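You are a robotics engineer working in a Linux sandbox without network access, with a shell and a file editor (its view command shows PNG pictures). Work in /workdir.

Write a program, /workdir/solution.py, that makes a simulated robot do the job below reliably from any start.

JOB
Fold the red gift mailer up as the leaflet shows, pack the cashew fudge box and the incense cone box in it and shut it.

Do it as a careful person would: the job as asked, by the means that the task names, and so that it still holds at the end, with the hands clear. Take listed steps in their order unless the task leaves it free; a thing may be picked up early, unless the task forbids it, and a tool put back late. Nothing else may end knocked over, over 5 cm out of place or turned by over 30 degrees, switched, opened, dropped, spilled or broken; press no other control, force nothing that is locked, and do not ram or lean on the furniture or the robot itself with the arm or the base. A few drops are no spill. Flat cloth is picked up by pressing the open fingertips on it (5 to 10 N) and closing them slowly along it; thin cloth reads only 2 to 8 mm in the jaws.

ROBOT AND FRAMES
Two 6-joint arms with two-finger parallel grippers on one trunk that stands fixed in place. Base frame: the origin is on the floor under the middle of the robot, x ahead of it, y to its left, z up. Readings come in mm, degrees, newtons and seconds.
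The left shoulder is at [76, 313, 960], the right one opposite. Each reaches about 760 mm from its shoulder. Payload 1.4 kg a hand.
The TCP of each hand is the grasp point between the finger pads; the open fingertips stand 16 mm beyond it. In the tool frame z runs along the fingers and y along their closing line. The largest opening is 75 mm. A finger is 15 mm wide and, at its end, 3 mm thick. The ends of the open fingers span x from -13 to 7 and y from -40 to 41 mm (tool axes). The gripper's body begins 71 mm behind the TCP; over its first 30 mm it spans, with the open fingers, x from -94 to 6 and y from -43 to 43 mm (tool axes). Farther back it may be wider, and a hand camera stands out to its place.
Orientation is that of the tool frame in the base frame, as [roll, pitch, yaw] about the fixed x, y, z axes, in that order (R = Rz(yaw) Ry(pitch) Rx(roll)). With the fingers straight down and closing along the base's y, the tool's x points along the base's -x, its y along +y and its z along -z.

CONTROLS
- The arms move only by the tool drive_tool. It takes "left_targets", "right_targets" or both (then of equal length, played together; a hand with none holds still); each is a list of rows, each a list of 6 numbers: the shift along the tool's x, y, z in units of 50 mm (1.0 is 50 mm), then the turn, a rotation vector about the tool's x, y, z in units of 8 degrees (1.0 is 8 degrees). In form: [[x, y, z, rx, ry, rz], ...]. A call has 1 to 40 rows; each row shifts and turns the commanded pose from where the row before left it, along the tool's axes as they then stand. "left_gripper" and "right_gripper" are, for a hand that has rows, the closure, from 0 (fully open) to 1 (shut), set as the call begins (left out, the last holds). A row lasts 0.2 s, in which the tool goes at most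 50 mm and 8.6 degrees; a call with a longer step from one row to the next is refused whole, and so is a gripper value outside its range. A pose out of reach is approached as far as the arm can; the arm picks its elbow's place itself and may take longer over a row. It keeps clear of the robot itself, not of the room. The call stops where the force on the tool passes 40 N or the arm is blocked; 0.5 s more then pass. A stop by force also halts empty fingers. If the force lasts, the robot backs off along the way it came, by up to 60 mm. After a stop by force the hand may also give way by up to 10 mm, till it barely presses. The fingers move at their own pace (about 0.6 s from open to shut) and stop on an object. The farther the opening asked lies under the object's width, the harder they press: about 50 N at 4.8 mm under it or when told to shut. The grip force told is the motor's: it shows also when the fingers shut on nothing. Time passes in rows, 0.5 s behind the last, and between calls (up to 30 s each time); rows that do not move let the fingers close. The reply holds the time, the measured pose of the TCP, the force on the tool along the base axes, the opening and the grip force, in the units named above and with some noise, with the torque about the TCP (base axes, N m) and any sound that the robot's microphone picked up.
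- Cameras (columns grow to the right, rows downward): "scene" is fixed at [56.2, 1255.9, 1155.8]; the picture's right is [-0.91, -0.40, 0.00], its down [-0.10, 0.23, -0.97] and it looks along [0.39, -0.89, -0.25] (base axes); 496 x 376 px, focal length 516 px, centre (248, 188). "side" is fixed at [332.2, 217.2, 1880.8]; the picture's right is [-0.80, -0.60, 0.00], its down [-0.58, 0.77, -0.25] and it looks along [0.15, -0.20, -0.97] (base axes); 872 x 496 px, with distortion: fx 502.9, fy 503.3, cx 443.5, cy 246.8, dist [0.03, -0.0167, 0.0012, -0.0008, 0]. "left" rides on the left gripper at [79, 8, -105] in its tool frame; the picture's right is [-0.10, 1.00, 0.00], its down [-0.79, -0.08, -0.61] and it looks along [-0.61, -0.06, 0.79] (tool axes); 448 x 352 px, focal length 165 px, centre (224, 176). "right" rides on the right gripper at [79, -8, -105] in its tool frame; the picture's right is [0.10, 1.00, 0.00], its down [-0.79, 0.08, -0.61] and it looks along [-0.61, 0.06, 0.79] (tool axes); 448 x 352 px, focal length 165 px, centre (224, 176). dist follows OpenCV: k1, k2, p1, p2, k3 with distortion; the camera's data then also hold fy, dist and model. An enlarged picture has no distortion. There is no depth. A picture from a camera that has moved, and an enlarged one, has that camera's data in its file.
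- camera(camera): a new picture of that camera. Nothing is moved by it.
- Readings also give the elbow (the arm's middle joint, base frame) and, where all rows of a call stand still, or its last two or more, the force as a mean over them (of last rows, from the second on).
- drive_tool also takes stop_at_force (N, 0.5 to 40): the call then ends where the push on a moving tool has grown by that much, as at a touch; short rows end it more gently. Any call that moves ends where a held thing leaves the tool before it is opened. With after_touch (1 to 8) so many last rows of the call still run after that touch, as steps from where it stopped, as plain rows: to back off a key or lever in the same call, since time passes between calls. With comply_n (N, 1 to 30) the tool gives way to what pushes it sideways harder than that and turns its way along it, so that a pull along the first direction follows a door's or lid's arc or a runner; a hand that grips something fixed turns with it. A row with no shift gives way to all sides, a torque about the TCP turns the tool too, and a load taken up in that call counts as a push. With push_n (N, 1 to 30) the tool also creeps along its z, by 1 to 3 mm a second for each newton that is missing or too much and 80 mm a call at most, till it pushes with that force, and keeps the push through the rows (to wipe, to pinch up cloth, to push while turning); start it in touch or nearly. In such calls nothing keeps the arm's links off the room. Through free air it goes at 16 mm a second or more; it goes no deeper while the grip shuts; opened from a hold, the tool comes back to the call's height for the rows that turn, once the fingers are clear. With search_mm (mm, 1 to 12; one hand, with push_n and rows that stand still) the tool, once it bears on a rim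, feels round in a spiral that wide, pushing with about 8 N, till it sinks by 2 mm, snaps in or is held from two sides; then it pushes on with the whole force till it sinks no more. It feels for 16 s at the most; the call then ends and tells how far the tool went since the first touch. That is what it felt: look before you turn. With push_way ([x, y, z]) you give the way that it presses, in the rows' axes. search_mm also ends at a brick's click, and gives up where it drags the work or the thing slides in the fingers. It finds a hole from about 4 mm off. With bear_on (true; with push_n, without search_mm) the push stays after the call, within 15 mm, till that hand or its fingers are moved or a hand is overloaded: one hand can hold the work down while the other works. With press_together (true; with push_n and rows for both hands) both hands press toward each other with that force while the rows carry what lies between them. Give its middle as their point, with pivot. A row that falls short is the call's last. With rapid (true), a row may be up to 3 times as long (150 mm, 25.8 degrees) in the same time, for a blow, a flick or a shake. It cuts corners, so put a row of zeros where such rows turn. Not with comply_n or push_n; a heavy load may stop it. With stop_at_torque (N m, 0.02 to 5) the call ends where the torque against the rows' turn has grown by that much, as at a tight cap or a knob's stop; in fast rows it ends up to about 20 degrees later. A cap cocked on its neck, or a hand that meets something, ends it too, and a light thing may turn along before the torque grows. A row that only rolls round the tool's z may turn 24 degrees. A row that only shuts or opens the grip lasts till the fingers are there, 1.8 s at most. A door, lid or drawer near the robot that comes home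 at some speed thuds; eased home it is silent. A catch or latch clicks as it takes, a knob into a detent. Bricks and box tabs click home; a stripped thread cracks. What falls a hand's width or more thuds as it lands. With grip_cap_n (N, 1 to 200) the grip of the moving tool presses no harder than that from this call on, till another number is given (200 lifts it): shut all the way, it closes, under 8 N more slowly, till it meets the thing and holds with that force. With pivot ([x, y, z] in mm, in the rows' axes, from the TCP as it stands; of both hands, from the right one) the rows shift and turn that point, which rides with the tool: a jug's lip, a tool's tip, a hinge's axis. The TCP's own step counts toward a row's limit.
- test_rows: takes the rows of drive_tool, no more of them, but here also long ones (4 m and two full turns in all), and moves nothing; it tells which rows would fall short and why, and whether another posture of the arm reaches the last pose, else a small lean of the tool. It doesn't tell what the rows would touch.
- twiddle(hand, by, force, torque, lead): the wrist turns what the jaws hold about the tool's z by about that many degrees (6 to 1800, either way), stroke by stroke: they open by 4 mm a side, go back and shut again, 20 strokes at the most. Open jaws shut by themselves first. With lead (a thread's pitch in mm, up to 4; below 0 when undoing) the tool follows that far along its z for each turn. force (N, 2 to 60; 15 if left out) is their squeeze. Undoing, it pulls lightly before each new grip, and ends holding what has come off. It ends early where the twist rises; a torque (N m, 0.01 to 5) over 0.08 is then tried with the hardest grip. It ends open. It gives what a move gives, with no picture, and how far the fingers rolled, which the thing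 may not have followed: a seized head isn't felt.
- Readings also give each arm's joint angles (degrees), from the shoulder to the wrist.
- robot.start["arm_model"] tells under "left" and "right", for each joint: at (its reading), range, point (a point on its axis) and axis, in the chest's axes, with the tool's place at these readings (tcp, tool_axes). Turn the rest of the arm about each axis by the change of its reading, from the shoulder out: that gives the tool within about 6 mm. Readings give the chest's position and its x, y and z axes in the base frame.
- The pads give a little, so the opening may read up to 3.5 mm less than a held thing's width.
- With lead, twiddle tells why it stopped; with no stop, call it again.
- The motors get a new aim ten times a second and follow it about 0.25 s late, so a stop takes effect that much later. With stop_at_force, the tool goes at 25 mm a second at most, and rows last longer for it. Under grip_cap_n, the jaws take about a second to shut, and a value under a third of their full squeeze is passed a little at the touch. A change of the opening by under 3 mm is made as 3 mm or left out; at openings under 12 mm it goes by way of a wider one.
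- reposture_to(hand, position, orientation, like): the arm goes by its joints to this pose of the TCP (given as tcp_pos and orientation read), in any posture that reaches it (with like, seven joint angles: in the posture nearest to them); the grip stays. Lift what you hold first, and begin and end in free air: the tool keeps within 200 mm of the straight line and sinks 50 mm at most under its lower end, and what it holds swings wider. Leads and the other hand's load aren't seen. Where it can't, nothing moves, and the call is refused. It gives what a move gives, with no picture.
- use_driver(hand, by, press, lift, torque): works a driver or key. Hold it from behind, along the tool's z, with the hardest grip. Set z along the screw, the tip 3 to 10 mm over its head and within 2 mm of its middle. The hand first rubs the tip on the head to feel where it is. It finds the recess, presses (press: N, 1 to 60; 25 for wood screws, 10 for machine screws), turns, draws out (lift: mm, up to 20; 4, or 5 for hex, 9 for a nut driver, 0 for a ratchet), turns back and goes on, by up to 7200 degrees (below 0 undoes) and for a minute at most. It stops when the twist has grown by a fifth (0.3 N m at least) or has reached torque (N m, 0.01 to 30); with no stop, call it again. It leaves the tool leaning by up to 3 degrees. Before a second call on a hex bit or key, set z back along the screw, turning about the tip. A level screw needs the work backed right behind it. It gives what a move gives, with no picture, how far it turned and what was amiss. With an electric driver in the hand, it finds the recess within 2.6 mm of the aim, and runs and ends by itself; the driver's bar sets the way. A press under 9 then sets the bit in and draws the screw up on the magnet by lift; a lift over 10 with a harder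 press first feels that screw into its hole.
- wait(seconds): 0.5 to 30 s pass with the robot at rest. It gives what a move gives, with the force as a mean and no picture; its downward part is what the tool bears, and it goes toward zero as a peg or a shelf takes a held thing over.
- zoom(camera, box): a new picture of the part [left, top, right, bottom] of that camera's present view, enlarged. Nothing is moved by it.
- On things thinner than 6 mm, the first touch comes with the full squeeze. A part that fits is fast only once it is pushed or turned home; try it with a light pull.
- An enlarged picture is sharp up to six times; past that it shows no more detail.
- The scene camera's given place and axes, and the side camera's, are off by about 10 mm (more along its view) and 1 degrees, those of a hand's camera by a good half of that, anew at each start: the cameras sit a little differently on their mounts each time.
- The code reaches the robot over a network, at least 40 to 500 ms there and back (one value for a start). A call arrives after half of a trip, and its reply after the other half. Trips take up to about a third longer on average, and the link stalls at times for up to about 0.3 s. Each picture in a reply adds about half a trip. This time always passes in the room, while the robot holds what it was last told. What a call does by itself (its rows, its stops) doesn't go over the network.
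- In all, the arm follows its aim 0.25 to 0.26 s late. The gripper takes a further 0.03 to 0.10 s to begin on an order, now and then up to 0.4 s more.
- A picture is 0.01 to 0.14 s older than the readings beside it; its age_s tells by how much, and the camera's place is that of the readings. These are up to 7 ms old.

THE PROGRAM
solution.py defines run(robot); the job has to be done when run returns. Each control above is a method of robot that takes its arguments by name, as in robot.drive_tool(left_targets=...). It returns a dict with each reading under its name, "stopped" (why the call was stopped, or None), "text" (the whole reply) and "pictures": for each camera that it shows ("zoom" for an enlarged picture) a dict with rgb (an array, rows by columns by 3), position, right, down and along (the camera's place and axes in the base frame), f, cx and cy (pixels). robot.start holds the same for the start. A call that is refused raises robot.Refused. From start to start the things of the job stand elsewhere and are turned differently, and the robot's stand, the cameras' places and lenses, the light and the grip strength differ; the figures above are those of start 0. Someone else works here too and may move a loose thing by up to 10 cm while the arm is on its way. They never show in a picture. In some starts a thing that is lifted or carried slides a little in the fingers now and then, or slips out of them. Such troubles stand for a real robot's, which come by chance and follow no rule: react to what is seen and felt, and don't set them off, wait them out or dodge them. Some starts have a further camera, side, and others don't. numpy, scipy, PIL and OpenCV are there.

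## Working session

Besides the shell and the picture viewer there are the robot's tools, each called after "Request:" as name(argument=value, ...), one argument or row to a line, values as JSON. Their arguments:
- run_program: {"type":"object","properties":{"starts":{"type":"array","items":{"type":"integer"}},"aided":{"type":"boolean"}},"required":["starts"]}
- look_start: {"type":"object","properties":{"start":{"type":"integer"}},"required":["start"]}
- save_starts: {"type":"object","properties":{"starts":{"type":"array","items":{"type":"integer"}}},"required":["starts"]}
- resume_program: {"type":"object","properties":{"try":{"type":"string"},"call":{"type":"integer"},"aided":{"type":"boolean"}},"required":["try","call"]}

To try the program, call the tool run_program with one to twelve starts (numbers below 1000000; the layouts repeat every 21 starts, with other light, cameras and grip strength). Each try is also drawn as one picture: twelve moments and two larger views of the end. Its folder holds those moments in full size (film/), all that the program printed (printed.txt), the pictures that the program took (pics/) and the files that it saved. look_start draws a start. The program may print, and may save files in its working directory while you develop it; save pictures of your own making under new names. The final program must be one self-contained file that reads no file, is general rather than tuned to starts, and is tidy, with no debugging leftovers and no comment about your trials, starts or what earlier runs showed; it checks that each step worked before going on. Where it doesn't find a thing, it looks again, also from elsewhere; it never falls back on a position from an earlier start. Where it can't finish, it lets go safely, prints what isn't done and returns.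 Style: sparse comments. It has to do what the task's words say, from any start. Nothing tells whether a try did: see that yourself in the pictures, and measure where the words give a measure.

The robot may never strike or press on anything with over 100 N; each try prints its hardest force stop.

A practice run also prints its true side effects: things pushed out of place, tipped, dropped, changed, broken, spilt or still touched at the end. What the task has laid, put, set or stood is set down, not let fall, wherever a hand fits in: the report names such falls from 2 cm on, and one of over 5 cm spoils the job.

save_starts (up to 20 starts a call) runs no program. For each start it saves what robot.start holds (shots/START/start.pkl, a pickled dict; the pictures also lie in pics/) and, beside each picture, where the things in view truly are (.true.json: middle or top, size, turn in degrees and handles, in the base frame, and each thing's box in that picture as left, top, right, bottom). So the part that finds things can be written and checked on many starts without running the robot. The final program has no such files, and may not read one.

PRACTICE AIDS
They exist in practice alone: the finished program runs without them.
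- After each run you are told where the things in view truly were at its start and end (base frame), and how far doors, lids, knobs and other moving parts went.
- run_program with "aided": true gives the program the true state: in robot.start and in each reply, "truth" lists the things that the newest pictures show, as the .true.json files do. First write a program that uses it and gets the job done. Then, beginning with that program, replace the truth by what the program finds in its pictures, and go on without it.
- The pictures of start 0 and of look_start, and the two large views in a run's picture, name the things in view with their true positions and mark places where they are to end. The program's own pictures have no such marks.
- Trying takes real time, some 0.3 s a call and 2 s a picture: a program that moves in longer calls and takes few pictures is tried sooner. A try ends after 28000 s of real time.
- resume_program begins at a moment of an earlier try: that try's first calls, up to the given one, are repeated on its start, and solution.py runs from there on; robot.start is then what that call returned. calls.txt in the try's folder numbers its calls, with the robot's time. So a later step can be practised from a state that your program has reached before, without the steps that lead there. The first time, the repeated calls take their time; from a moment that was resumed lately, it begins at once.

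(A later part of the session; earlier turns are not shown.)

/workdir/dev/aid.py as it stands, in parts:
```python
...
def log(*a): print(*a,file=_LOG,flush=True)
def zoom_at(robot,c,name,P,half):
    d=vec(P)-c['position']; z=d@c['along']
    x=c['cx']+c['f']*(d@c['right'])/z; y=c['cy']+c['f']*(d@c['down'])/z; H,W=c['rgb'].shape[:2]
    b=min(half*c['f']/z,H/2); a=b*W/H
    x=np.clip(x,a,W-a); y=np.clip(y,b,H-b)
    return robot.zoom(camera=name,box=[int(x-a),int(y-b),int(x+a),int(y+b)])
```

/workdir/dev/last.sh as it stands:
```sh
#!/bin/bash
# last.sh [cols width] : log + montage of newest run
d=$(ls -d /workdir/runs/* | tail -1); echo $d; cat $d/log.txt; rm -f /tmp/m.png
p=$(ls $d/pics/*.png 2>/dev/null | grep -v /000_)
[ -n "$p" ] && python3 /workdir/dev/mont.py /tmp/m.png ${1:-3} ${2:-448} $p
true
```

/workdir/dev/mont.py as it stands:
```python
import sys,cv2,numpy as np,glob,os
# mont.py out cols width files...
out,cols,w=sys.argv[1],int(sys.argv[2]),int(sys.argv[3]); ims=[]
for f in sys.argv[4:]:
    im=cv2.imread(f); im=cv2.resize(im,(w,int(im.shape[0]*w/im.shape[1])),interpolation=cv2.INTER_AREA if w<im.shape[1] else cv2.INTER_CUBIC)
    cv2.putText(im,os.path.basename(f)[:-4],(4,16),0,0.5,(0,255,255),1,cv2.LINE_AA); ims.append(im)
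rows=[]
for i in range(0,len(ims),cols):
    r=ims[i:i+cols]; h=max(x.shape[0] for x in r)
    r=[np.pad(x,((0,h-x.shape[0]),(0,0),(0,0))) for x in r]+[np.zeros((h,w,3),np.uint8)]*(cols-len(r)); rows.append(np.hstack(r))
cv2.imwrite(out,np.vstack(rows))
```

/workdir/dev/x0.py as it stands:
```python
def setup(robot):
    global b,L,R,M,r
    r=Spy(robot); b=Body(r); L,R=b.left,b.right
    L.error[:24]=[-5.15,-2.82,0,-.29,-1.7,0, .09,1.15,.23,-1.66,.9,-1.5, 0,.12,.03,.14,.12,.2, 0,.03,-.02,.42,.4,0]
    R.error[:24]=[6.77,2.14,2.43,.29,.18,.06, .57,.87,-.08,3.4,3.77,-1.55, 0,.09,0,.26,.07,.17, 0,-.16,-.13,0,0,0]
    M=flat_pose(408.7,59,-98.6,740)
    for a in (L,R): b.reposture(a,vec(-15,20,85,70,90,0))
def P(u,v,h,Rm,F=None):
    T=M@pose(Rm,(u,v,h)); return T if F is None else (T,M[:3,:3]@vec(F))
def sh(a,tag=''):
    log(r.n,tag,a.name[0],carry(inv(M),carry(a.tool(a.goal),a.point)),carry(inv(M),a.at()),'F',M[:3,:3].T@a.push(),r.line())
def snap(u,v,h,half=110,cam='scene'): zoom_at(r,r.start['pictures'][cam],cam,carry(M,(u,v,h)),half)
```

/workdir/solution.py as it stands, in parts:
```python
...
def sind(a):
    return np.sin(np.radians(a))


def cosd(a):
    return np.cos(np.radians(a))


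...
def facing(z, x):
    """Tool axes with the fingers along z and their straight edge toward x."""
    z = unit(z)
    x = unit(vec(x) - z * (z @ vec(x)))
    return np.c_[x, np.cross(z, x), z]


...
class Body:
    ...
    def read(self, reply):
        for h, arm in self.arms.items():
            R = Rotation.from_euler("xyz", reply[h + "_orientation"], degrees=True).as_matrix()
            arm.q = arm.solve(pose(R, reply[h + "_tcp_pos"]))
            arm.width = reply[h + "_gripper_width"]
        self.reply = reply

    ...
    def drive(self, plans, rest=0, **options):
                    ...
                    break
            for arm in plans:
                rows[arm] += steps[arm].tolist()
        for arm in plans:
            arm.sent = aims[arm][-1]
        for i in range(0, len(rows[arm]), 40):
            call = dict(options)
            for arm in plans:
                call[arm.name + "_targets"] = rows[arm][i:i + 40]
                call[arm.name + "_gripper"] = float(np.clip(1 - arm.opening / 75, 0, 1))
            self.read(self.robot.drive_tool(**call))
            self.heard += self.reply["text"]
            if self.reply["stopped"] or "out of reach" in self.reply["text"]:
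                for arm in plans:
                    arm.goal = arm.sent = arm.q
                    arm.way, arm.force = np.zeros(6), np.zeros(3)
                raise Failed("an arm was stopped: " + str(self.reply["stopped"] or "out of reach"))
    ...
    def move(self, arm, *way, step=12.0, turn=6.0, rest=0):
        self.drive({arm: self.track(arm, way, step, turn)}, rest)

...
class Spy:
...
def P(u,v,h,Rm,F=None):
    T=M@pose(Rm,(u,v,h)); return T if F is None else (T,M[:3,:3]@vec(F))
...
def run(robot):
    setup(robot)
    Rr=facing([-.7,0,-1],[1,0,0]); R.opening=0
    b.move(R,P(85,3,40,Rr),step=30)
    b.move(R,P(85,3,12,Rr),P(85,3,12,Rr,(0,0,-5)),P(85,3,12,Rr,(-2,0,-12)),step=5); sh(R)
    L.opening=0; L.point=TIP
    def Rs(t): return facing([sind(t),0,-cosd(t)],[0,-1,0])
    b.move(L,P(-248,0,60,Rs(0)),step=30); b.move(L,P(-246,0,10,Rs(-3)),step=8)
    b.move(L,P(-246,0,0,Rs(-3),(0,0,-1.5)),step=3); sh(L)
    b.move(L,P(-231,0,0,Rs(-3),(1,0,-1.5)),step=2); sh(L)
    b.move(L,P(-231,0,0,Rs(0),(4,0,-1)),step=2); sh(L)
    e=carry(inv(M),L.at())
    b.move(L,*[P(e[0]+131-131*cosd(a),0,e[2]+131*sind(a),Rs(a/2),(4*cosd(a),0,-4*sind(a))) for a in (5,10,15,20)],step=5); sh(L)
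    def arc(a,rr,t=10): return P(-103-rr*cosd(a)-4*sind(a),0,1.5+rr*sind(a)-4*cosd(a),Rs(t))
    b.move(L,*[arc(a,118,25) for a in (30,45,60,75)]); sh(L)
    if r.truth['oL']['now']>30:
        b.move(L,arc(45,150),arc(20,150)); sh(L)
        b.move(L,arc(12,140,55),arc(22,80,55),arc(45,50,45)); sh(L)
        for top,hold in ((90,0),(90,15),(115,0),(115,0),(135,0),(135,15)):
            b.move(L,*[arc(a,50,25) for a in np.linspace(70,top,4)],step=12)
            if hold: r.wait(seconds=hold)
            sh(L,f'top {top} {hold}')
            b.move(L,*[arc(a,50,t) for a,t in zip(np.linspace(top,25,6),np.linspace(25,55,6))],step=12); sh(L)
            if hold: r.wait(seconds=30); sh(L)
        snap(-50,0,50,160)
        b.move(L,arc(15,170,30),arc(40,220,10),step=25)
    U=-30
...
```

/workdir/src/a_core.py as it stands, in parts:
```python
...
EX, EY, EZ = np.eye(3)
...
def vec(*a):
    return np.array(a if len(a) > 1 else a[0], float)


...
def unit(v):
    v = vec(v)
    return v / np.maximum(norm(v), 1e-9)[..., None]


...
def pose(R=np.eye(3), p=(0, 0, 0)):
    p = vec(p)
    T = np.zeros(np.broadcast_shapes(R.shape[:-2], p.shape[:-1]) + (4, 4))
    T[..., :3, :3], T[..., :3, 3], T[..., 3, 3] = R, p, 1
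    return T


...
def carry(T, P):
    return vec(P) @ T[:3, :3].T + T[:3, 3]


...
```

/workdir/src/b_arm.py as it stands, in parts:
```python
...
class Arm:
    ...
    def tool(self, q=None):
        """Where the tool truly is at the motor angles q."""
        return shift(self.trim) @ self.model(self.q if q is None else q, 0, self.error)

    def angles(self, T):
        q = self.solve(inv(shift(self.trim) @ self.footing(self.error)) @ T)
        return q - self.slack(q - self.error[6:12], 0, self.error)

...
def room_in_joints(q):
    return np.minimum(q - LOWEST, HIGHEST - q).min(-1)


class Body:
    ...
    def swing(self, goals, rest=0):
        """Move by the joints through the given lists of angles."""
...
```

```bash
cd /workdir && cat > dev/dry.py <<'EOF'
# dry run: python3 dev/dry.py [start]  -- ideal robot, no physics
import sys,pickle,json,runpy,os,numpy as np
from scipy.spatial.transform import Rotation as Ro
st=sys.argv[1] if len(sys.argv)>1 else '1002'
class Any(dict):
    def __missing__(s,k): return {'now':float(os.environ.get('NOW',60))}
class Fake:
    class Refused(Exception): pass
    def __init__(s):
        s.start=pickle.load(open(f'/workdir/shots/{st}/start.pkl','rb')); s.start['truth']=json.load(open(f'/workdir/shots/{st}/pics/000_side.true.json'))
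        s.p={h:np.array(s.start[h+'_tcp_pos']) for h in('left','right')}; s.R={h:Ro.from_euler('xyz',s.start[h+'_orientation'],degrees=True) for h in s.p}; s.w={h:75. for h in s.p}
    def rep(s):
        r=dict(s.start); r['stopped']=None; r['text']='clock'
        for h in s.p: r[h+'_tcp_pos']=s.p[h]; r[h+'_orientation']=s.R[h].as_euler('xyz',degrees=True); r[h+'_gripper_width']=s.w[h]
        return r
    def drive_tool(s,**k):
        for h in s.p:
            for row in k.get(h+'_targets',[]):
                s.p[h]=s.p[h]+s.R[h].apply(np.array(row[:3])*50); s.R[h]=s.R[h]*Ro.from_rotvec(np.array(row[3:])*8,degrees=True)
            if h+'_gripper' in k: s.w[h]=75*(1-k[h+'_gripper'])
        return s.rep()
    def reposture_to(s,hand,position,orientation,like): s.p[hand]=np.array(position); s.R[hand]=Ro.from_euler('xyz',orientation,degrees=True); return s.rep()
    def __getattr__(s,n): return lambda **k:s.rep()
os.chdir('/tmp'); g=runpy.run_path('/workdir/solution.py')
S=g['Spy']; i0=S.__init__
def ini(s,*a,**k): i0(s,*a,**k); t=Any(); t.update({k:v for k,v in s.truth.items() if 'now' not in v}); s.truth=t; s.note=lambda r:None
S.__init__=ini
g['run'](Fake()); print('dry ok')
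EOF
python3 - <<'EOF'
import re
s=open('/workdir/solution.py').read()
s=s.replace("def Rs(t): return facing([sind(t),0,-cosd(t)],[0,-1,0])","def Rs(t): return facing([sind(t),max(t-10,0)/100,-cosd(t)],[0,-1,0])")
s=s.replace("((90,0),(90,15),(115,0),(115,0),(135,0),(135,15))","((90,0),(90,15),(115,0),(115,0),(135,0),(135,15),(150,0))")
s=s.replace("b.move(R,P(85,3,40,Rr),step=30)","b.move(R,P(145,3,40,Rr),step=30)").replace("P(85,3,","P(145,3,")
open('/workdir/solution.py','w').write(s)
EOF
python3 dev/dry.py 2>&1 | tail -8
```

```text
                       ~~^^^^^^^^^^
  File "/workdir/solution.py", line 353, in __init__
    def __init__(s,robot,n=0): s.r=robot; s.start=robot.start; s.Refused=robot.Refused; s.n=n; s.truth={}; s.fresh=set(); s.note(robot.start); s.t0=time.time()
                                                                                                                          ~~~~~~^^^^^^^^^^^^^
  File "/workdir/solution.py", line 357, in note
    k=SH.get(t['name'][16:],t['name']); s.truth[k]=t; s.fresh.add(k)
             ~^^^^^^^^
TypeError: string indices must be integers, not 'str'
```

```bash
cd /workdir && sed -i "s#000_side.true.json'))#000_side.true.json'))['things']#" dev/dry.py && python3 dev/dry.py 2>&1 | tail -8
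```

```text
dry ok
```

Request:
run_program(
  starts=[1002],
  aided=true,
)

```text
start 1002: the program ran to its end; ended at 220 s after 56 calls; force stops 0; side effects: gift box front is still touched; gift box back is still touched; picture: runs/015_start1002/film.png
truly, at the start (base frame, mm): red gift mailer middle [409.0, 59.0, 741.0], turned -99.0 degrees; cashew fudge box middle [378.0, -343.0, 753.0], turned -124.0 degrees; red gift mailer inside top [413.0, 58.0, 743.0], turned -99.0 degrees; incense cone box middle [456.0, -393.0, 752.0], turned -119.0 degrees; red gift mailer left inner wall middle [439.0, 261.0, 741.0], turned to 0.0 degrees (shut 90.0, open 0.0); red gift mailer left front ear middle [337.0, 199.0, 741.0], turned to -0.0 degrees (shut 90.0, open 0.0); red gift mailer left wall top middle [434.0, 227.0, 741.0], turned to 0.0 degrees (shut 90.0, open 0.0); red gift mailer left outer wall middle [429.0, 192.0, 741.0], turned to 0.0 degrees (shut 90.0, open 0.0); gold gift tray middle [416.0, -367.0, 746.0], turned -122.0 degrees; red gift mailer left back ear middle [519.0, 171.0, 741.0], turned to 0.0 degrees (shut 90.0, open 0.0); red gift mailer front wall middle [317.0, 73.0, 741.0], turned to 0.0 degrees (shut 90.0, open 0.0)
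truly, at the end (base frame, mm): red gift mailer middle [404.0, 61.0, 744.0], turned -97.0 degrees; cashew fudge box middle [378.0, -343.0, 753.0], turned -124.0 degrees; red gift mailer inside top [408.0, 61.0, 746.0], turned -97.0 degrees; incense cone box middle [456.0, -393.0, 752.0], turned -119.0 degrees; red gift mailer back wall middle [496.0, 50.0, 741.0], turned to 2.5 degrees (shut 90.0, open 0.0); red gift mailer front wall middle [312.0, 72.0, 749.0], turned to 1.3 degrees (shut 90.0, open 0.0); red gift mailer lid middle [587.0, 39.0, 742.0], turned to 0.5 degrees (shut 90.0, open 0.0); red gift mailer left front ear middle [328.0, 199.0, 749.0], turned to -0.0 degrees (shut 90.0, open 0.0); red gift mailer right back ear middle [479.0, -76.0, 742.0], turned to 1.2 degrees (shut 90.0, open 0.0); red gift mailer right lid wing middle [574.0, -75.0, 742.0], turned to 1.3 degrees (shut 90.0, open 0.0); red gift mailer left back ear middle [510.0, 177.0, 742.0], turned to 0.1 degrees (shut 90.0, open 0.0); red gift mailer left lid wing middle [601.0, 154.0, 742.0], turned to 0.1 degrees (shut 90.0, open 0.0); red gift mailer left outer wall middle [418.0, 171.0, 775.0], turned to 76.9 degrees (shut 90.0, open 0.0); red gift mailer right front ear middle [298.0, -54.0, 749.0], turned to 0.7 degrees (shut 90.0, open 0.0); red gift mailer tuck flap middle [674.0, 29.0, 743.0], turned to 0.0 degrees (shut 90.0, open 0.0); red gift mailer left wall top middle [420.0, 178.0, 809.0], turned to 0.9 degrees (shut 90.0, open 0.0)
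truly, parts that move: red gift mailer left inner wall turns from 90 (shut) to 0 (open) degrees: 0 at the start, -1.3 to 8.4 on the way, 0.1 at the end; red gift mailer left front ear turns from 90 (shut) to 0 (open) degrees: -0 at the start, -0 to -0 on the way, -0 at the end; red gift mailer left wall top turns from 90 (shut) to 0 (open) degrees: 0 at the start, -0.8 to 9.9 on the way, 0.9 at the end; red gift mailer left outer wall turns from 90 (shut) to 0 (open) degrees: 0 at the start, 0 to 139.1 on the way, 76.9 at the end; red gift mailer left back ear turns from 90 (shut) to 0 (open) degrees: 0 at the start, 0 to 0.1 on the way, 0.1 at the end; red gift mailer front wall turns from 90 (shut) to 0 (open) degrees: 0 at the start, 0 to 1.3 on the way, 1.3 at the end; red gift mailer left lid wing turns from 90 (shut) to 0 (open) degrees: 0 at the start, 0 to 0.1 on the way, 0.1 at the end; red gift mailer back wall turns from 90 (shut) to 0 (open) degrees: -0 at the start, -0 to 3 on the way, 2.5 at the end
```

```bash
cd /workdir && dev/last.sh
```

```text
/workdir/runs/015_start1002
4  r [145.1   2.9  11.9] [146.7  -0.9  10.8] F [ -1.3  -0.  -10.2] M[409, 59, 741] -99 t0 
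7  l [-246.   -0.    0.] [-246.8   -1.4   -1.1] F [ 0.2  0.1 -0.3] M[409, 59, 741] -99 t0 
8  l [-231.   -0.    0.] [-236.2    0.6   -0.6] F [ 2. -0. -1.] M[409, 59, 741] -99 t0 
9  l [-231.   -0.    0.] [-233.3   -1.    -0.5] F [ 4.5  0.1 -0.4] M[409, 59, 742] -99 t0 
10  l [-225.4   -0.    44.3] [-225.7   -0.6   41. ] F [3.7 0.3 0.5] M[409, 59, 741] -99 t0 oL=10 tL=9 iL=8
11  l [-137.4   -0.   114.4] [-149.6   -1.   111.3] F [2.5 0.6 0.6] M[409, 59, 741] -99 t0 oL=60 tL=10 iL=8
12  l [-245.3   -0.    49.1] [-244.5   -1.4   49.6] F [-0.1  0.3  0.7] M[409, 59, 741] -99 t0 eFR=1 eBR=1 oL=25 tL=1
13  l [-141.2   -0.    34. ] [-143.5   -1.6   40.7] F [ 2.9  1.4 -3.9] M[409, 59, 741] -99 t0 eFR=1 eBR=1 oL=49 tL=7 iL=6
14 top 90 0 l [-107.    -0.    51.5] [-113.6    2.5   49.1] F [ 1.3 -0.6  0. ] M[410, 59, 741] -99 t0 eFR=1 eBR=1 oL=79 tL=4 iL=3
15  l [-150.   -0.   19.] [-160.2   10.8   24.8] F [ 3.2  0.1 -2. ] M[404, 61, 741] -97 t0 eFR=1 eBR=1 oL=38 tL=4 iL=3
17 top 90 15 l [-107.    -0.    51.5] [-114.6    1.6   48.9] F [ 1.8 -0.6 -1.2] M[404, 61, 741] -97 t0 eFR=1 eBR=1 oL=80 tL=4 iL=3
18  l [-150.   -0.   19.] [-159.    10.    26.1] F [ 2.9  0.  -2. ] M[404, 61, 741] -97 t0 eFR=1 eBR=1 oL=40 tL=3 iL=2
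19  l [-150.   -0.   19.] [-159.    10.    26.1] F [ 2.9  0.  -2. ] M[404, 61, 741] -97 t0 eFR=1 eBR=1 oL=40 tL=3 iL=2
20 top 115 0 l [-85.5  -0.   48.5] [-95.8   1.6  46.7] F [ 2.6 -0.1 -1.5] M[404, 61, 742] -97 t0 eFR=1 eBR=1 oL=102 tL=2 iL=1
21  l [-150.   -0.   19.] [-159.1    8.8   24.7] F [ 3.1  0.4 -1.9] M[404, 61, 741] -97 t0 eFR=1 eBR=1 oL=43 tL=2 iL=1
22 top 115 0 l [-85.5  -0.   48.5] [-94.7   1.8  47. ] F [ 2.3 -0.3 -1.5] M[404, 61, 742] -97 t0 eFR=1 eBR=1 oL=104 tL=2 iL=1
23  l [-150.   -0.   19.] [-159.7    8.1   25.1] F [ 3.4  0.6 -2. ] M[403, 61, 741] -97 t0 eFR=1 eBR=1 oL=42 tL=1
24 top 135 0 l [-70.5  -0.   39.7] [-78.4   3.4  40.1] F [ 2.4  0.2 -2. ] M[404, 61, 741] -97 t0 eFR=1 eBR=1 oL=126 iL=-1
25  l [-150.   -0.   19.] [-159.1    8.    24.6] F [ 3.3  0.9 -2.1] M[404, 61, 741] -97 t0 eFR=1 eBR=1 oL=45 iL=-1
27 top 135 15 l [-70.5  -0.   39.7] [-76.1   1.1  40.5] F [ 1.4 -0.1 -0.6] M[404, 61, 741] -97 t0 eFR=1 eBR=1 oL=128
28  l [-150.   -0.   19.] [-151.4   -4.9   14.8] F [0.6 1.6 1.1] M[404, 61, 741] -97 t0 eFR=1 eBR=1 oL=74
29  l [-150.   -0.   19.] [-151.4   -4.9   14.8] F [0.6 1.6 1.1] M[404, 61, 741] -97 t0 eFR=1 eBR=1 oL=74
30 top 150 0 l [-61.7  -0.   30. ] [-70.   -0.5  32.7] F [ 2.7  0.5 -2.8] M[404, 61, 741] -97 t0 eFR=1 eBR=1 oL=139
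31  l [-150.   -0.   19.] [-151.9   -4.2   15.2] F [0.6 1.4 1.2] M[404, 61, 741] -97 t0 eFR=1 eBR=1 oL=78
35  r [ -9.9 109.9  11.9] [ -8.7 104.3  15.6] F [ -0.   -2.4 -10.8] M[403, 61, 742] -97 t0 wR=1 eFR=1? eBR=1 oL=77
37 TRY l [ -20. -136.   10.] [ -21.  -136.5   10.1] F [ 0.2 -0.   0.9] M[403, 61, 742] -97 t0 wR=1 eFR=1 eBR=1 oL=77
38  l [ -20. -136.    0.] [ -21.7 -138.5   -0.8] F [ 0.2  0.  -0.2] M[403, 61, 742] -97 t0 wR=1 eFR=1 eBR=1 oL=77
39  l [ -20. -121.    0.] [ -22.2 -132.7   -0.5] F [-0.3  2.5 -2. ] M[403, 61, 742] -97 t0 wR=1 eFR=1 eBR=1 oL=77
40  l [ -20. -121.    0.] [ -21.7 -128.7   -0.2] F [-0.1  6.3 -0.9] M[403, 61, 742] -97 t0 wR=1 eFR=1 eBR=1 oL=77
41  l [ -20.1 -128.4    6.4] [ -21.4 -129.3    3.8] F [0.3 4.9 3.1] M[403, 61, 743] -97 t1 B=1 wR=1 eFR=1 eBR=1 oL=77
42  l [ -20.  -127.3   13. ] [ -21.9 -129.6   10.7] F [0.3 5.  3.1] M[403, 61, 745] -97 t3 B=3 wR=1 eFR=1 eBR=1 oL=77
44 TRY l [ -20. -136.   10.] [ -20.2 -136.9   10.3] F [-0.1 -0.  -0.6] M[403, 61, 742] -97 t0 wR=1 eFR=1 eBR=1 oL=77
45  l [ -20. -136.    0.] [ -21.3 -138.    -0.7] F [ 0.1  0.1 -0.5] M[403, 61, 742] -97 t0 wR=1 eFR=1 eBR=1 oL=77
46  l [ -20. -121.    0.] [ -21.5 -133.5   -0.6] F [-0.5  2.6 -2.5] M[403, 61, 742] -97 t0 wR=1 eFR=1 eBR=1 oL=77
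47  l [ -20. -121.    0.] [ -20.7 -128.4    0.2] F [-0.3  8.2 -1.1] M[403, 61, 742] -97 t0 wR=1 eFR=1 eBR=1 oL=77
48  l [ -20.1 -128.2    6.8] [ -20.9 -128.8    5.1] F [0.2 6.8 2.5] M[403, 61, 743] -97 t1 B=2 wR=1 eFR=1 eBR=1 oL=77
49  l [ -20.  -127.1   13.3] [ -21.2 -128.8   10.7] F [0.3 6.9 2. ] M[404, 61, 745] -97 t3 F=1 B=3 wR=1 eFR=1 eBR=1 oL=77
51 TRY l [ -20. -136.   10.] [ -21.3 -136.9    9.9] F [ 0.1 -0.2  0.7] M[403, 61, 742] -97 t0 wR=1 eBR=1 oL=77
52  l [ -20. -136.    0.] [ -21.1 -138.5   -0.6] F [-0.   0.1 -0.2] M[403, 61, 742] -97 t0 wR=1 eBR=1 oL=77
53  l [ -20. -121.    0.] [ -21.5 -133.9   -0.5] F [-0.5  2.7 -2.7] M[403, 61, 742] -97 t0 wR=1 eBR=1 oL=77
54  l [ -20. -121.    0.] [ -20.5 -127.6    0.1] F [-0.3 10.2 -0.3] M[403, 61, 742] -97 t0 wR=1 eBR=1 oL=77
55  l [ -20.1 -127.4    6.7] [ -20.6 -128.     4.4] F [0.2 8.9 3.5] M[403, 61, 743] -97 t1 B=1 wR=1 eBR=1 oL=77
56  l [ -20.  -126.3   13.2] [ -21.1 -128.4    9.8] F [0.3 8.8 3.5] M[404, 61, 744] -97 t3 F=1 B=2 wR=1 eBR=1 oL=77
```

```bash
cd /workdir
cat > /tmp/top.py <<'EOF'
import pickle,json,cv2,numpy as np
from scipy.spatial.transform import Rotation as Ro
ims=[]
for s in range(20):
    st=pickle.load(open(f'/workdir/shots/{s}/start.pkl','rb')); c=st['pictures']['side']
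    sc=3.5
    X,Y=np.meshgrid(np.arange(1050,50,-sc),np.arange(800,-600,-sc),indexing='ij')
    d=np.stack([X,Y,0*X+740],-1)-c['position']; z=d@c['along']
    u=c['cx']+c['f']*(d@c['right'])/z; v=c['cy']+c['f']*(d@c['down'])/z
    im=cv2.remap(c['rgb'][...,::-1].copy(),u.astype('f'),v.astype('f'),cv2.INTER_LINEAR)
    px=lambda x,y:(int((800-y)/sc),int((1050-x)/sc))
    for x in (200,400,600,800):
        for y in (-300,0,300): cv2.drawMarker(im,px(x,y),(255,255,0),0,7)
    cv2.putText(im,str(s),(3,18),0,.6,(0,255,255),2)
    ims.append(im)
    T={t['name']:t for f in('side','scene','right') for t in json.load(open(f'/workdir/shots/{s}/pics/000_{f}.true.json'))['things']}
    print(s,*[(T[k]['centre'][:2],T[k]['yaw']) if k in T else None for k in('red gift mailer','gold gift tray')],np.round(c['position']),np.round(st['pictures']['scene']['position']),round(st['pictures']['scene']['f']))
cv2.imwrite('/tmp/m.png',np.vstack([np.hstack(ims[i:i+4]) for i in range(0,20,4)]))
EOF
python3 /tmp/top.py
```

```text
0 ([498.0, 226.0], -86.0) ([505.0, -266.0], -86.0) [ 332.  217. 1881.] [  56. 1256. 1156.] 516
1 ([571.0, 233.0], 50.0) None [ 455.   76. 1928.] [ 410. -912. 1146.] 516
2 ([480.0, 270.0], 43.0) ([435.0, -128.0], -132.0) [ 118.  114. 1869.] [1198.  659. 1324.] 516
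3 ([487.0, 167.0], -61.0) ([464.0, -321.0], -105.0) [ 262.  -15. 1802.] [ 125. 1595. 1456.] 516
4 ([405.0, 277.0], -39.0) ([378.0, -161.0], 3.0) [ 280.  458. 1804.] [ -83. 1310. 1195.] 516
5 ([469.0, 141.0], -56.0) ([467.0, -180.0], -19.0) [ 398.  264. 1869.] [ 441.  903. 1292.] 460
6 ([387.0, 230.0], -92.0) None [ 364.  112. 1864.] [-190. 1464. 1483.] 516
7 ([498.0, 224.0], -60.0) None [ 302. -230. 1791.] [ 506. -832. 1268.] 467
8 ([449.0, 131.0], -61.0) ([371.0, -265.0], -91.0) [ 124.  298. 2185.] [  108. -1180.  1256.] 516
9 ([415.0, 355.0], -148.0) None [ 336. -143. 1810.] [ -87.  823. 1132.] 406
10 ([501.0, 197.0], -133.0) ([410.0, -188.0], 80.0) [ 277.  416. 2173.] [ 237.  854. 1295.] 374
11 ([390.0, 39.0], -13.0) ([377.0, -374.0], -75.0) [ 221. -309. 1759.] [ 910.  702. 1184.] 454
12 ([490.0, 243.0], -59.0) ([404.0, -237.0], 54.0) [ 461.  256. 2196.] [ 521.  945. 1152.] 437
13 ([362.0, 336.0], -56.0) None [ 168.  498. 2176.] [ 547. 1038. 1278.] 409
14 ([395.0, 202.0], 0.0) ([346.0, -72.0], 74.0) [  97.  261. 1768.] [ 248. -694. 1110.] 516
15 ([409.0, 59.0], -99.0) ([416.0, -367.0], -122.0) [ 340. -200. 1849.] [ 374. -940. 1234.] 477
16 ([459.0, 224.0], -81.0) None [ 221.  203. 2180.] [ 213.  909. 1139.] 426
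17 ([481.0, 208.0], 26.0) None [ 262. -215. 1873.] [-178. 1077. 1437.] 516
18 ([437.0, 127.0], -124.0) ([392.0, -267.0], -86.0) [ 262.  337. 1777.] [-128. 1108. 1308.] 516
19 ([457.0, 232.0], -95.0) None [ 531.  106. 1860.] [ 464.  907. 1258.] 401
```

View /tmp/m.png

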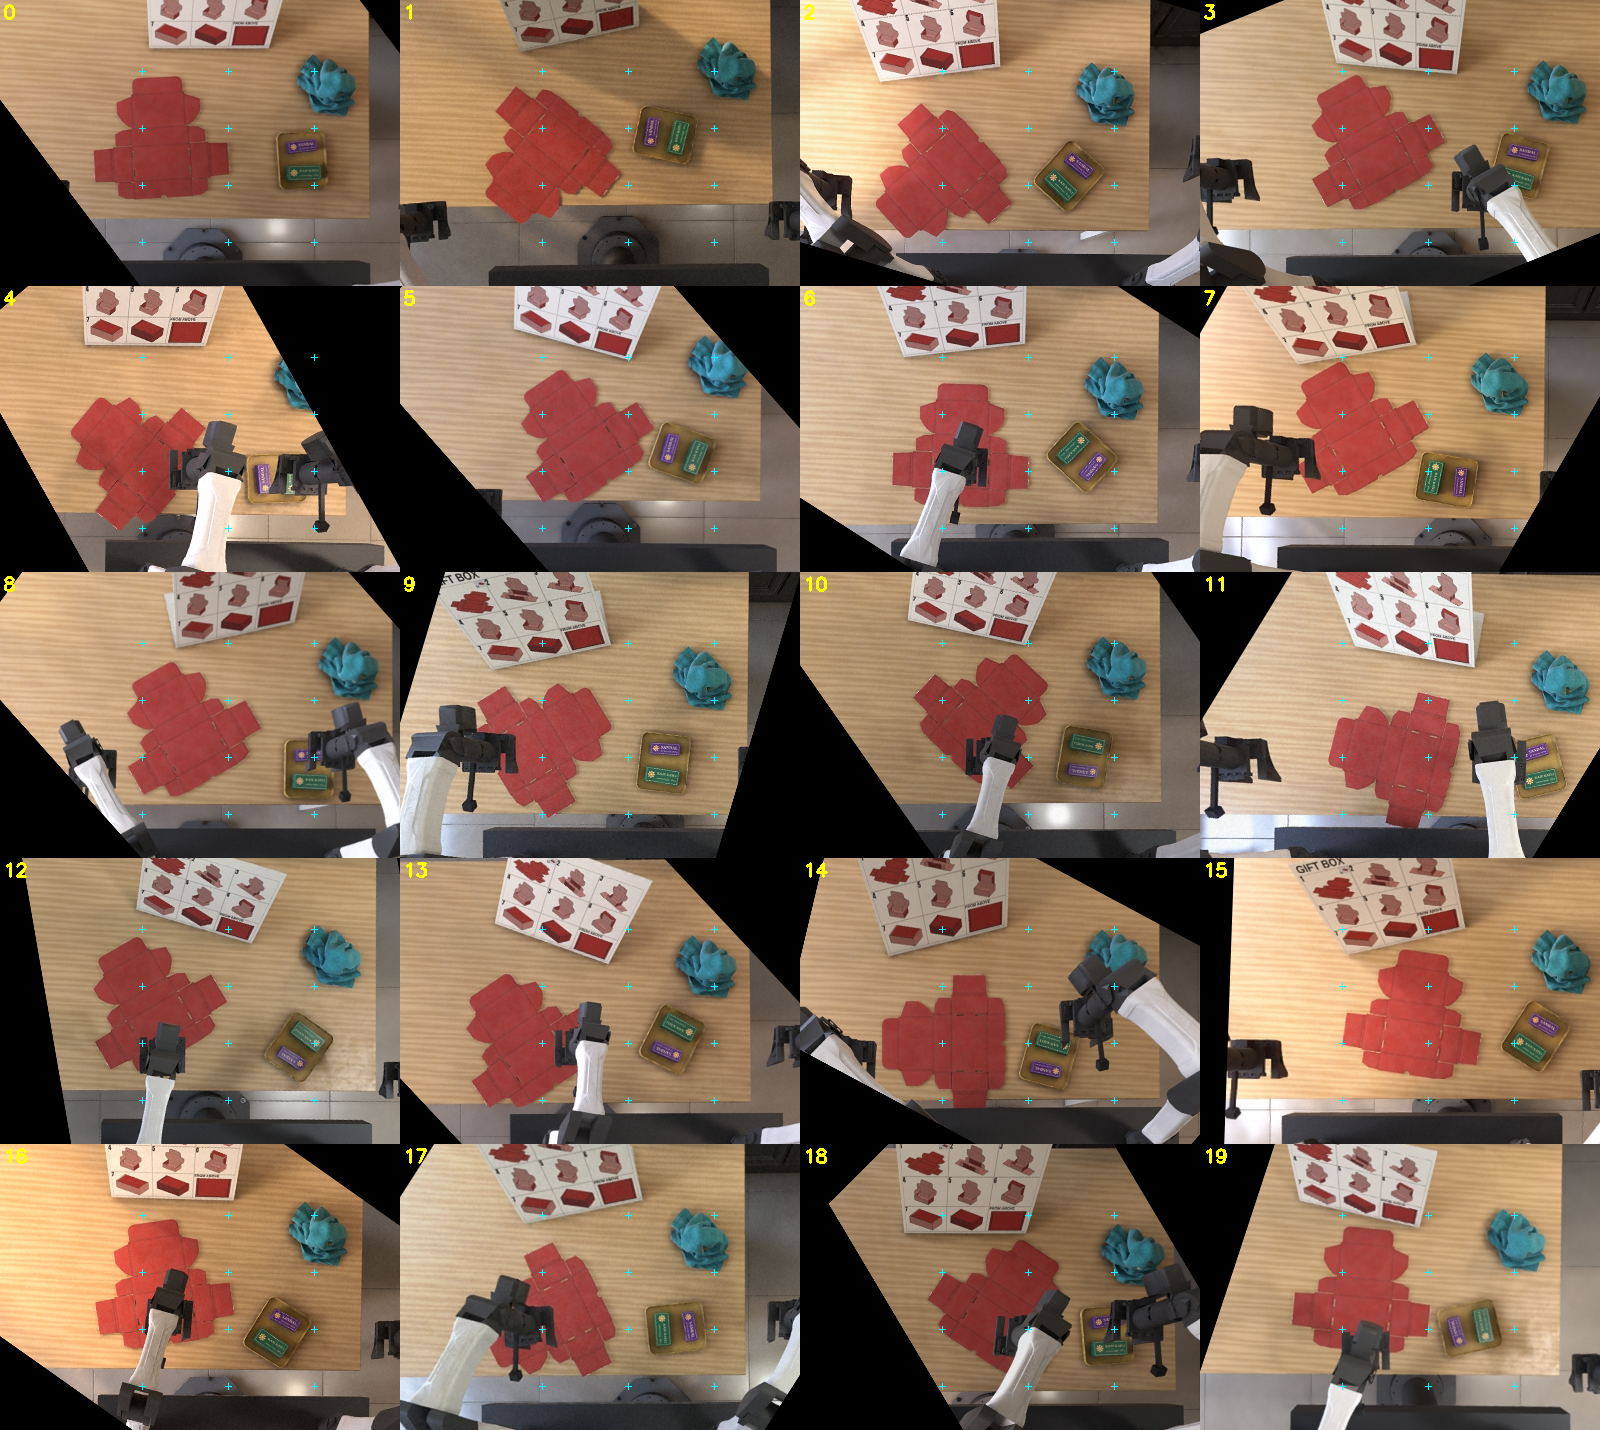

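```bash
cd /workdir && ls runs/015_start1002/film runs/015_start1002/pics runs/006_start1002/pics | tr '\n' ' '; python3 -c "
import cv2
for f in ['runs/015_start1002/film.png']: print(cv2.imread(f).shape)"
```

```text
runs/006_start1002/pics: 000_left.json 000_left.png 000_right.json 000_right.png 000_scene.json 000_scene.png 000_side.json 000_side.png 019_left.json 019_left.png 020_zoom.json 020_zoom.png 028_zoom.json 028_zoom.png 036_zoom.json 036_zoom.png  runs/015_start1002/film: 00_0s.png 01_12s.png 02_18s.png 03_34s.png 04_58s.png 05_91s.png 06_104s.png 07_111s.png 08_164s.png 09_185s.png 10_198s.png 11_220s.png  runs/015_start1002/pics: 000_left.json 000_left.png 000_right.json 000_right.png 000_scene.json 000_scene.png 000_side.json 000_side.png 045_zoom.json 045_zoom.png (1000, 1280, 3)
```

View /workdir/runs/015_start1002/film.png

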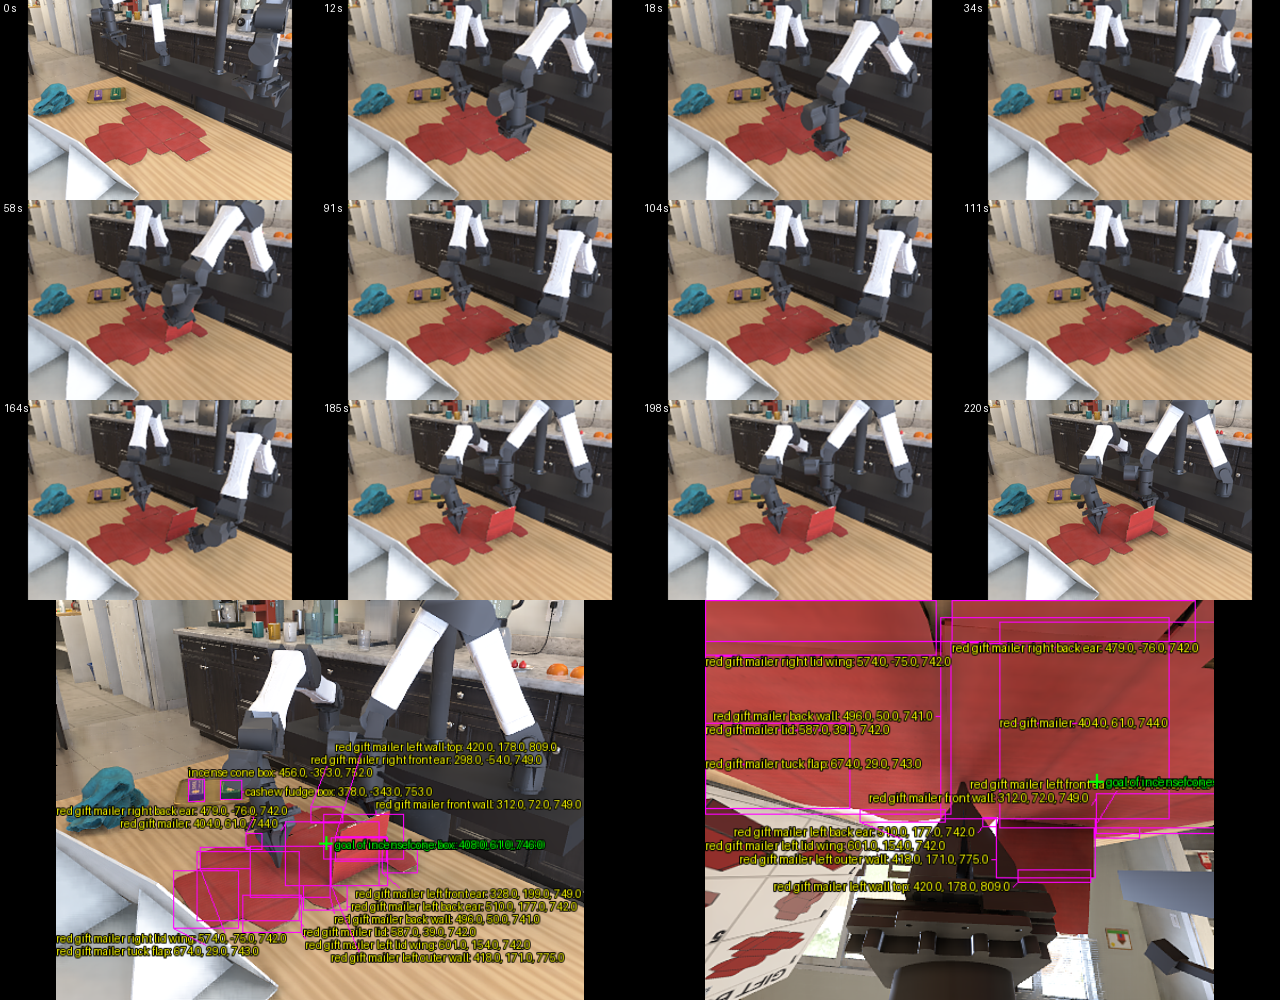

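```bash
cd /workdir && cat src/a_core.py src/b_arm.py dev/aid.py dev/x0.py - > solution.py <<'EOF'
def run(robot):
    setup(robot); out=[]
    c=r.start['pictures']['scene']
    for x,op in (((-1,0,0),75),((0,1,0),75),((0,1,0),0),((0,-1,0),30)):
        R.opening=op
        b.move(R,pose(facing([0,0,-1],[-1,0,0]),(374,-300,950)),pose(facing([0,-.25,-1],x),(374,-330,950)),step=30,rest=2)
        z=zoom_at(r,c,'scene',carry(R.tool(),(-25,0,-95)),135)['pictures']['zoom']
        out.append((z,R.tool(),R.q))
    pickle.dump(out,open('g.pkl','wb'))
EOF
sed -i "s/r=dict(s.start); r\['stopped'\]/r=dict(s.start); r['pictures']['zoom']=r['pictures']['side']; r['stopped']/" dev/dry.py; python3 dev/dry.py 2>&1 | tail -3
```

```text
dry ok
```

Request:
run_program(
  starts=[1002],
  aided=true,
)

```text
start 1002: the program ran to its end; ended at 27 s after 10 calls; force stops 0; side effects: none; picture: runs/016_start1002/film.png
truly, at the start (base frame, mm): red gift mailer middle [409.0, 59.0, 741.0], turned -99.0 degrees; cashew fudge box middle [378.0, -343.0, 753.0], turned -124.0 degrees; red gift mailer inside top [413.0, 58.0, 743.0], turned -99.0 degrees; incense cone box middle [456.0, -393.0, 752.0], turned -119.0 degrees; red gift mailer left inner wall middle [439.0, 261.0, 741.0], turned to 0.0 degrees (shut 90.0, open 0.0); red gift mailer left front ear middle [337.0, 199.0, 741.0], turned to -0.0 degrees (shut 90.0, open 0.0); red gift mailer left wall top middle [434.0, 227.0, 741.0], turned to 0.0 degrees (shut 90.0, open 0.0); red gift mailer left outer wall middle [429.0, 192.0, 741.0], turned to 0.0 degrees (shut 90.0, open 0.0); gold gift tray middle [416.0, -367.0, 746.0], turned -122.0 degrees; red gift mailer left back ear middle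 [519.0, 171.0, 741.0], turned to 0.0 degrees (shut 90.0, open 0.0); red gift mailer front wall middle [317.0, 73.0, 741.0], turned to 0.0 degrees (shut 90.0, open 0.0)
truly, at the end (base frame, mm): red gift mailer middle [409.0, 59.0, 741.0], turned -99.0 degrees; cashew fudge box middle [378.0, -343.0, 753.0], turned -124.0 degrees; red gift mailer inside top [413.0, 58.0, 743.0], turned -99.0 degrees; incense cone box middle [456.0, -393.0, 752.0], turned -119.0 degrees; gold gift tray middle [416.0, -367.0, 746.0], turned -122.0 degrees; red gift mailer left inner wall middle [439.0, 261.0, 741.0], turned to 0.0 degrees (shut 90.0, open 0.0); red gift mailer left wall top middle [434.0, 227.0, 741.0], turned to 0.0 degrees (shut 90.0, open 0.0); red gift mailer right inner wall middle [378.0, -143.0, 741.0], turned to 0.0 degrees (shut 90.0, open 0.0); red gift mailer left front ear middle [337.0, 199.0, 741.0], turned to -0.0 degrees (shut 90.0, open 0.0); red gift mailer left outer wall middle [429.0, 192.0, 741.0], turned to 0.0 degrees (shut 90.0, open 0.0); red gift mailer right wall top middle [383.0, -109.0, 741.0], turned to 0.0 degrees (shut 90.0, open 0.0); red gift mailer right outer wall middle [388.0, -74.0, 741.0], turned to 0.0 degrees (shut 90.0, open 0.0); red gift mailer right back ear middle [480.0, -81.0, 741.0], turned to 0.0 degrees (shut 90.0, open 0.0); red gift mailer left back ear middle [519.0, 171.0, 741.0], turned to 0.0 degrees (shut 90.0, open 0.0); red gift mailer right front ear middle [299.0, -53.0, 741.0], turned to -0.0 degrees (shut 90.0, open 0.0); teal t-shirt middle [661.0, -452.0, 772.0], its own corners (two of the hem, then the upper outer ends) [[665.0, -531.0, 741.0], [657.0, -459.0, 741.0], [759.0, -403.0, 741.0], [584.0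, -507.0, 741.0]], the middle of its top edge [683.0, -368.0, 745.0], 20% lying open
truly, parts that move: red gift mailer left inner wall turns from 90 (shut) to 0 (open) degrees: 0 at the start, 0 to 0 on the way, 0 at the end; red gift mailer left front ear turns from 90 (shut) to 0 (open) degrees: -0 at the start, -0 to -0 on the way, -0 at the end; red gift mailer left wall top turns from 90 (shut) to 0 (open) degrees: 0 at the start, 0 to 0 on the way, 0 at the end; red gift mailer left outer wall turns from 90 (shut) to 0 (open) degrees: 0 at the start, 0 to 0 on the way, 0 at the end; red gift mailer left back ear turns from 90 (shut) to 0 (open) degrees: 0 at the start, 0 to 0 on the way, 0 at the end; red gift mailer front wall turns from 90 (shut) to 0 (open) degrees: 0 at the start, 0 to 0 on the way, 0 at the end; red gift mailer left lid wing turns from 90 (shut) to 0 (open) degrees: 0 at the start, 0 to 0 on the way, 0 at the end; red gift mailer back wall turns from 90 (shut) to 0 (open) degrees: -0 at the start, -0 to -0 on the way, -0 at the end
```

```bash
cd /workdir && cat > /tmp/g.py <<'EOF'
exec(open('/workdir/src/a_core.py').read())
import pickle,glob
D=pickle.load(open(sorted(glob.glob('/workdir/runs/*/g.pkl'))[-1],'rb'))
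ims=[]
for i,(c,T,q) in enumerate(D):
    a,z=np.meshgrid(np.arange(-140,130,.5) if i==0 else np.arange(-90,90,.5),np.arange(-240,40,.5))
    P=np.stack([a,0*a,z] if i==0 else [0*a-30,a,z],-1)
    d=carry(T,P)-c['position']; w=d@c['along']
    im=cv2.remap(c['rgb'][...,::-1].copy(),(c['cx']+c['f']*(d@c['right'])/w).astype('f'),(c['cy']+c['f']*(d@c['down'])/w).astype('f'),cv2.INTER_CUBIC)
    im=(255*(im/255.)**.55).astype('u1')
    im[(a%20==0)&(z%4==0)|(z%20==0)&(a%4==0)]=(0,255,255); im[(a==0)|(z==0)]=(0,0,255)
    ims.append(im)
cv2.imwrite('/tmp/m.png',np.hstack(ims))
EOF
python3 /tmp/g.py
```

```text
(no output)
```

View /tmp/m.png

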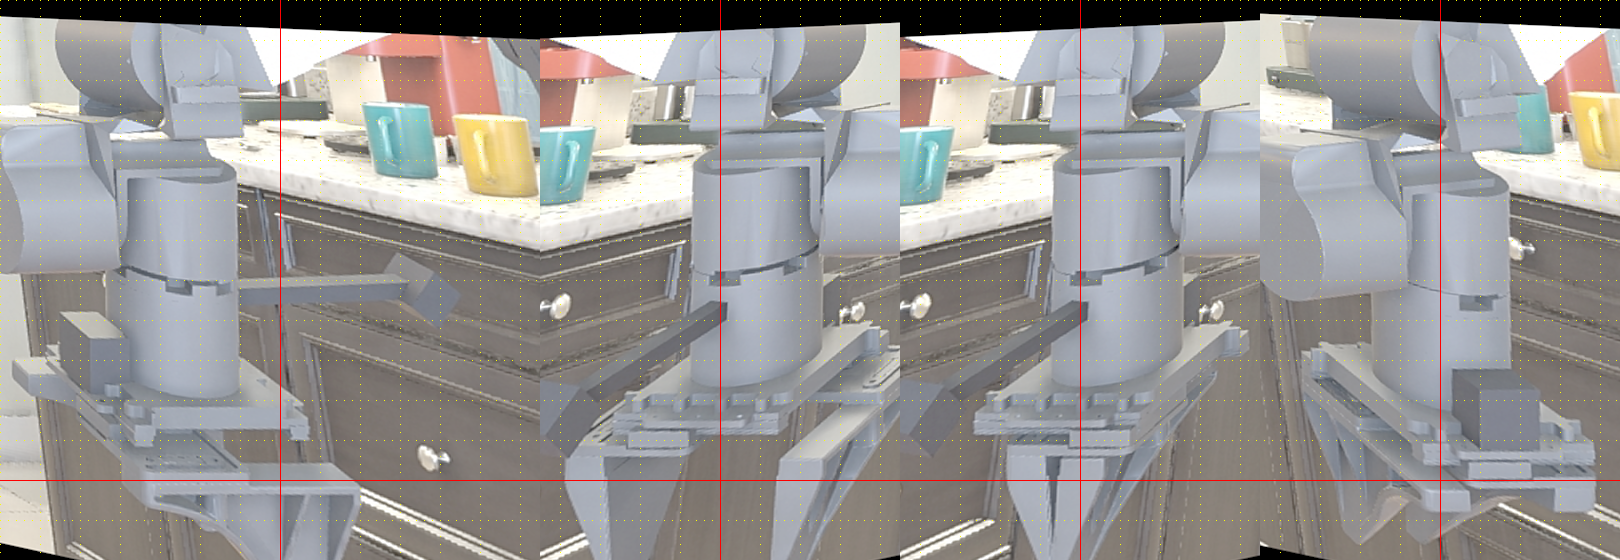

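```bash
cd /workdir && cat src/a_core.py src/b_arm.py dev/aid.py dev/x0.py - > solution.py <<'EOF'
def run(robot):
    setup(robot); out=[]
    c=r.start['pictures']['scene']; p=vec(400,-330,1000); d=unit(p+vec(0,0,80)-c['position']); log(c['position'],d)
    z=unit(-EZ+d*d[2]); s=np.cross(z,d)
    for x,op in ((s,75),(-s,75),(d,75),(d,0),(-d,75),(-d,0)):
        R.opening=op; T=pose(facing(z,x),p)
        q=R.angles(T); log(q)
        if room_in_joints(q)<0: continue
        b.swing({R:[q]},2)
        zz=zoom_at(r,c,'scene',carry(R.tool(),(-25,0,-95)),135)['pictures']['zoom']
        out.append((zz,R.tool(),abs(x@d)))
    pickle.dump(out,open('g.pkl','wb'))
EOF
python3 dev/dry.py 2>&1 | tail -3; cat /tmp/log.txt; sed -i 's/i==0/q<.5/g; s/0\*a-30/0*a-10/' /tmp/g.py
```

```text
dry ok
[ 963.9  676.1 1254.9] [-0.5 -0.9 -0.1]
[-12.3  20.6  77.1  76.6  78.2  19.3]
[  -7.     1.4   99.9   71.9   78.5 -155.3]
[ -3.1  14.5  83.6  74.8  78.7 -61.4]
[ -3.1  14.5  83.6  74.8  78.7 -61.4]
[-17.5   8.2  94.   72.6  78.  104.1]
[-17.5   8.2  94.   72.6  78.  104.1]
```

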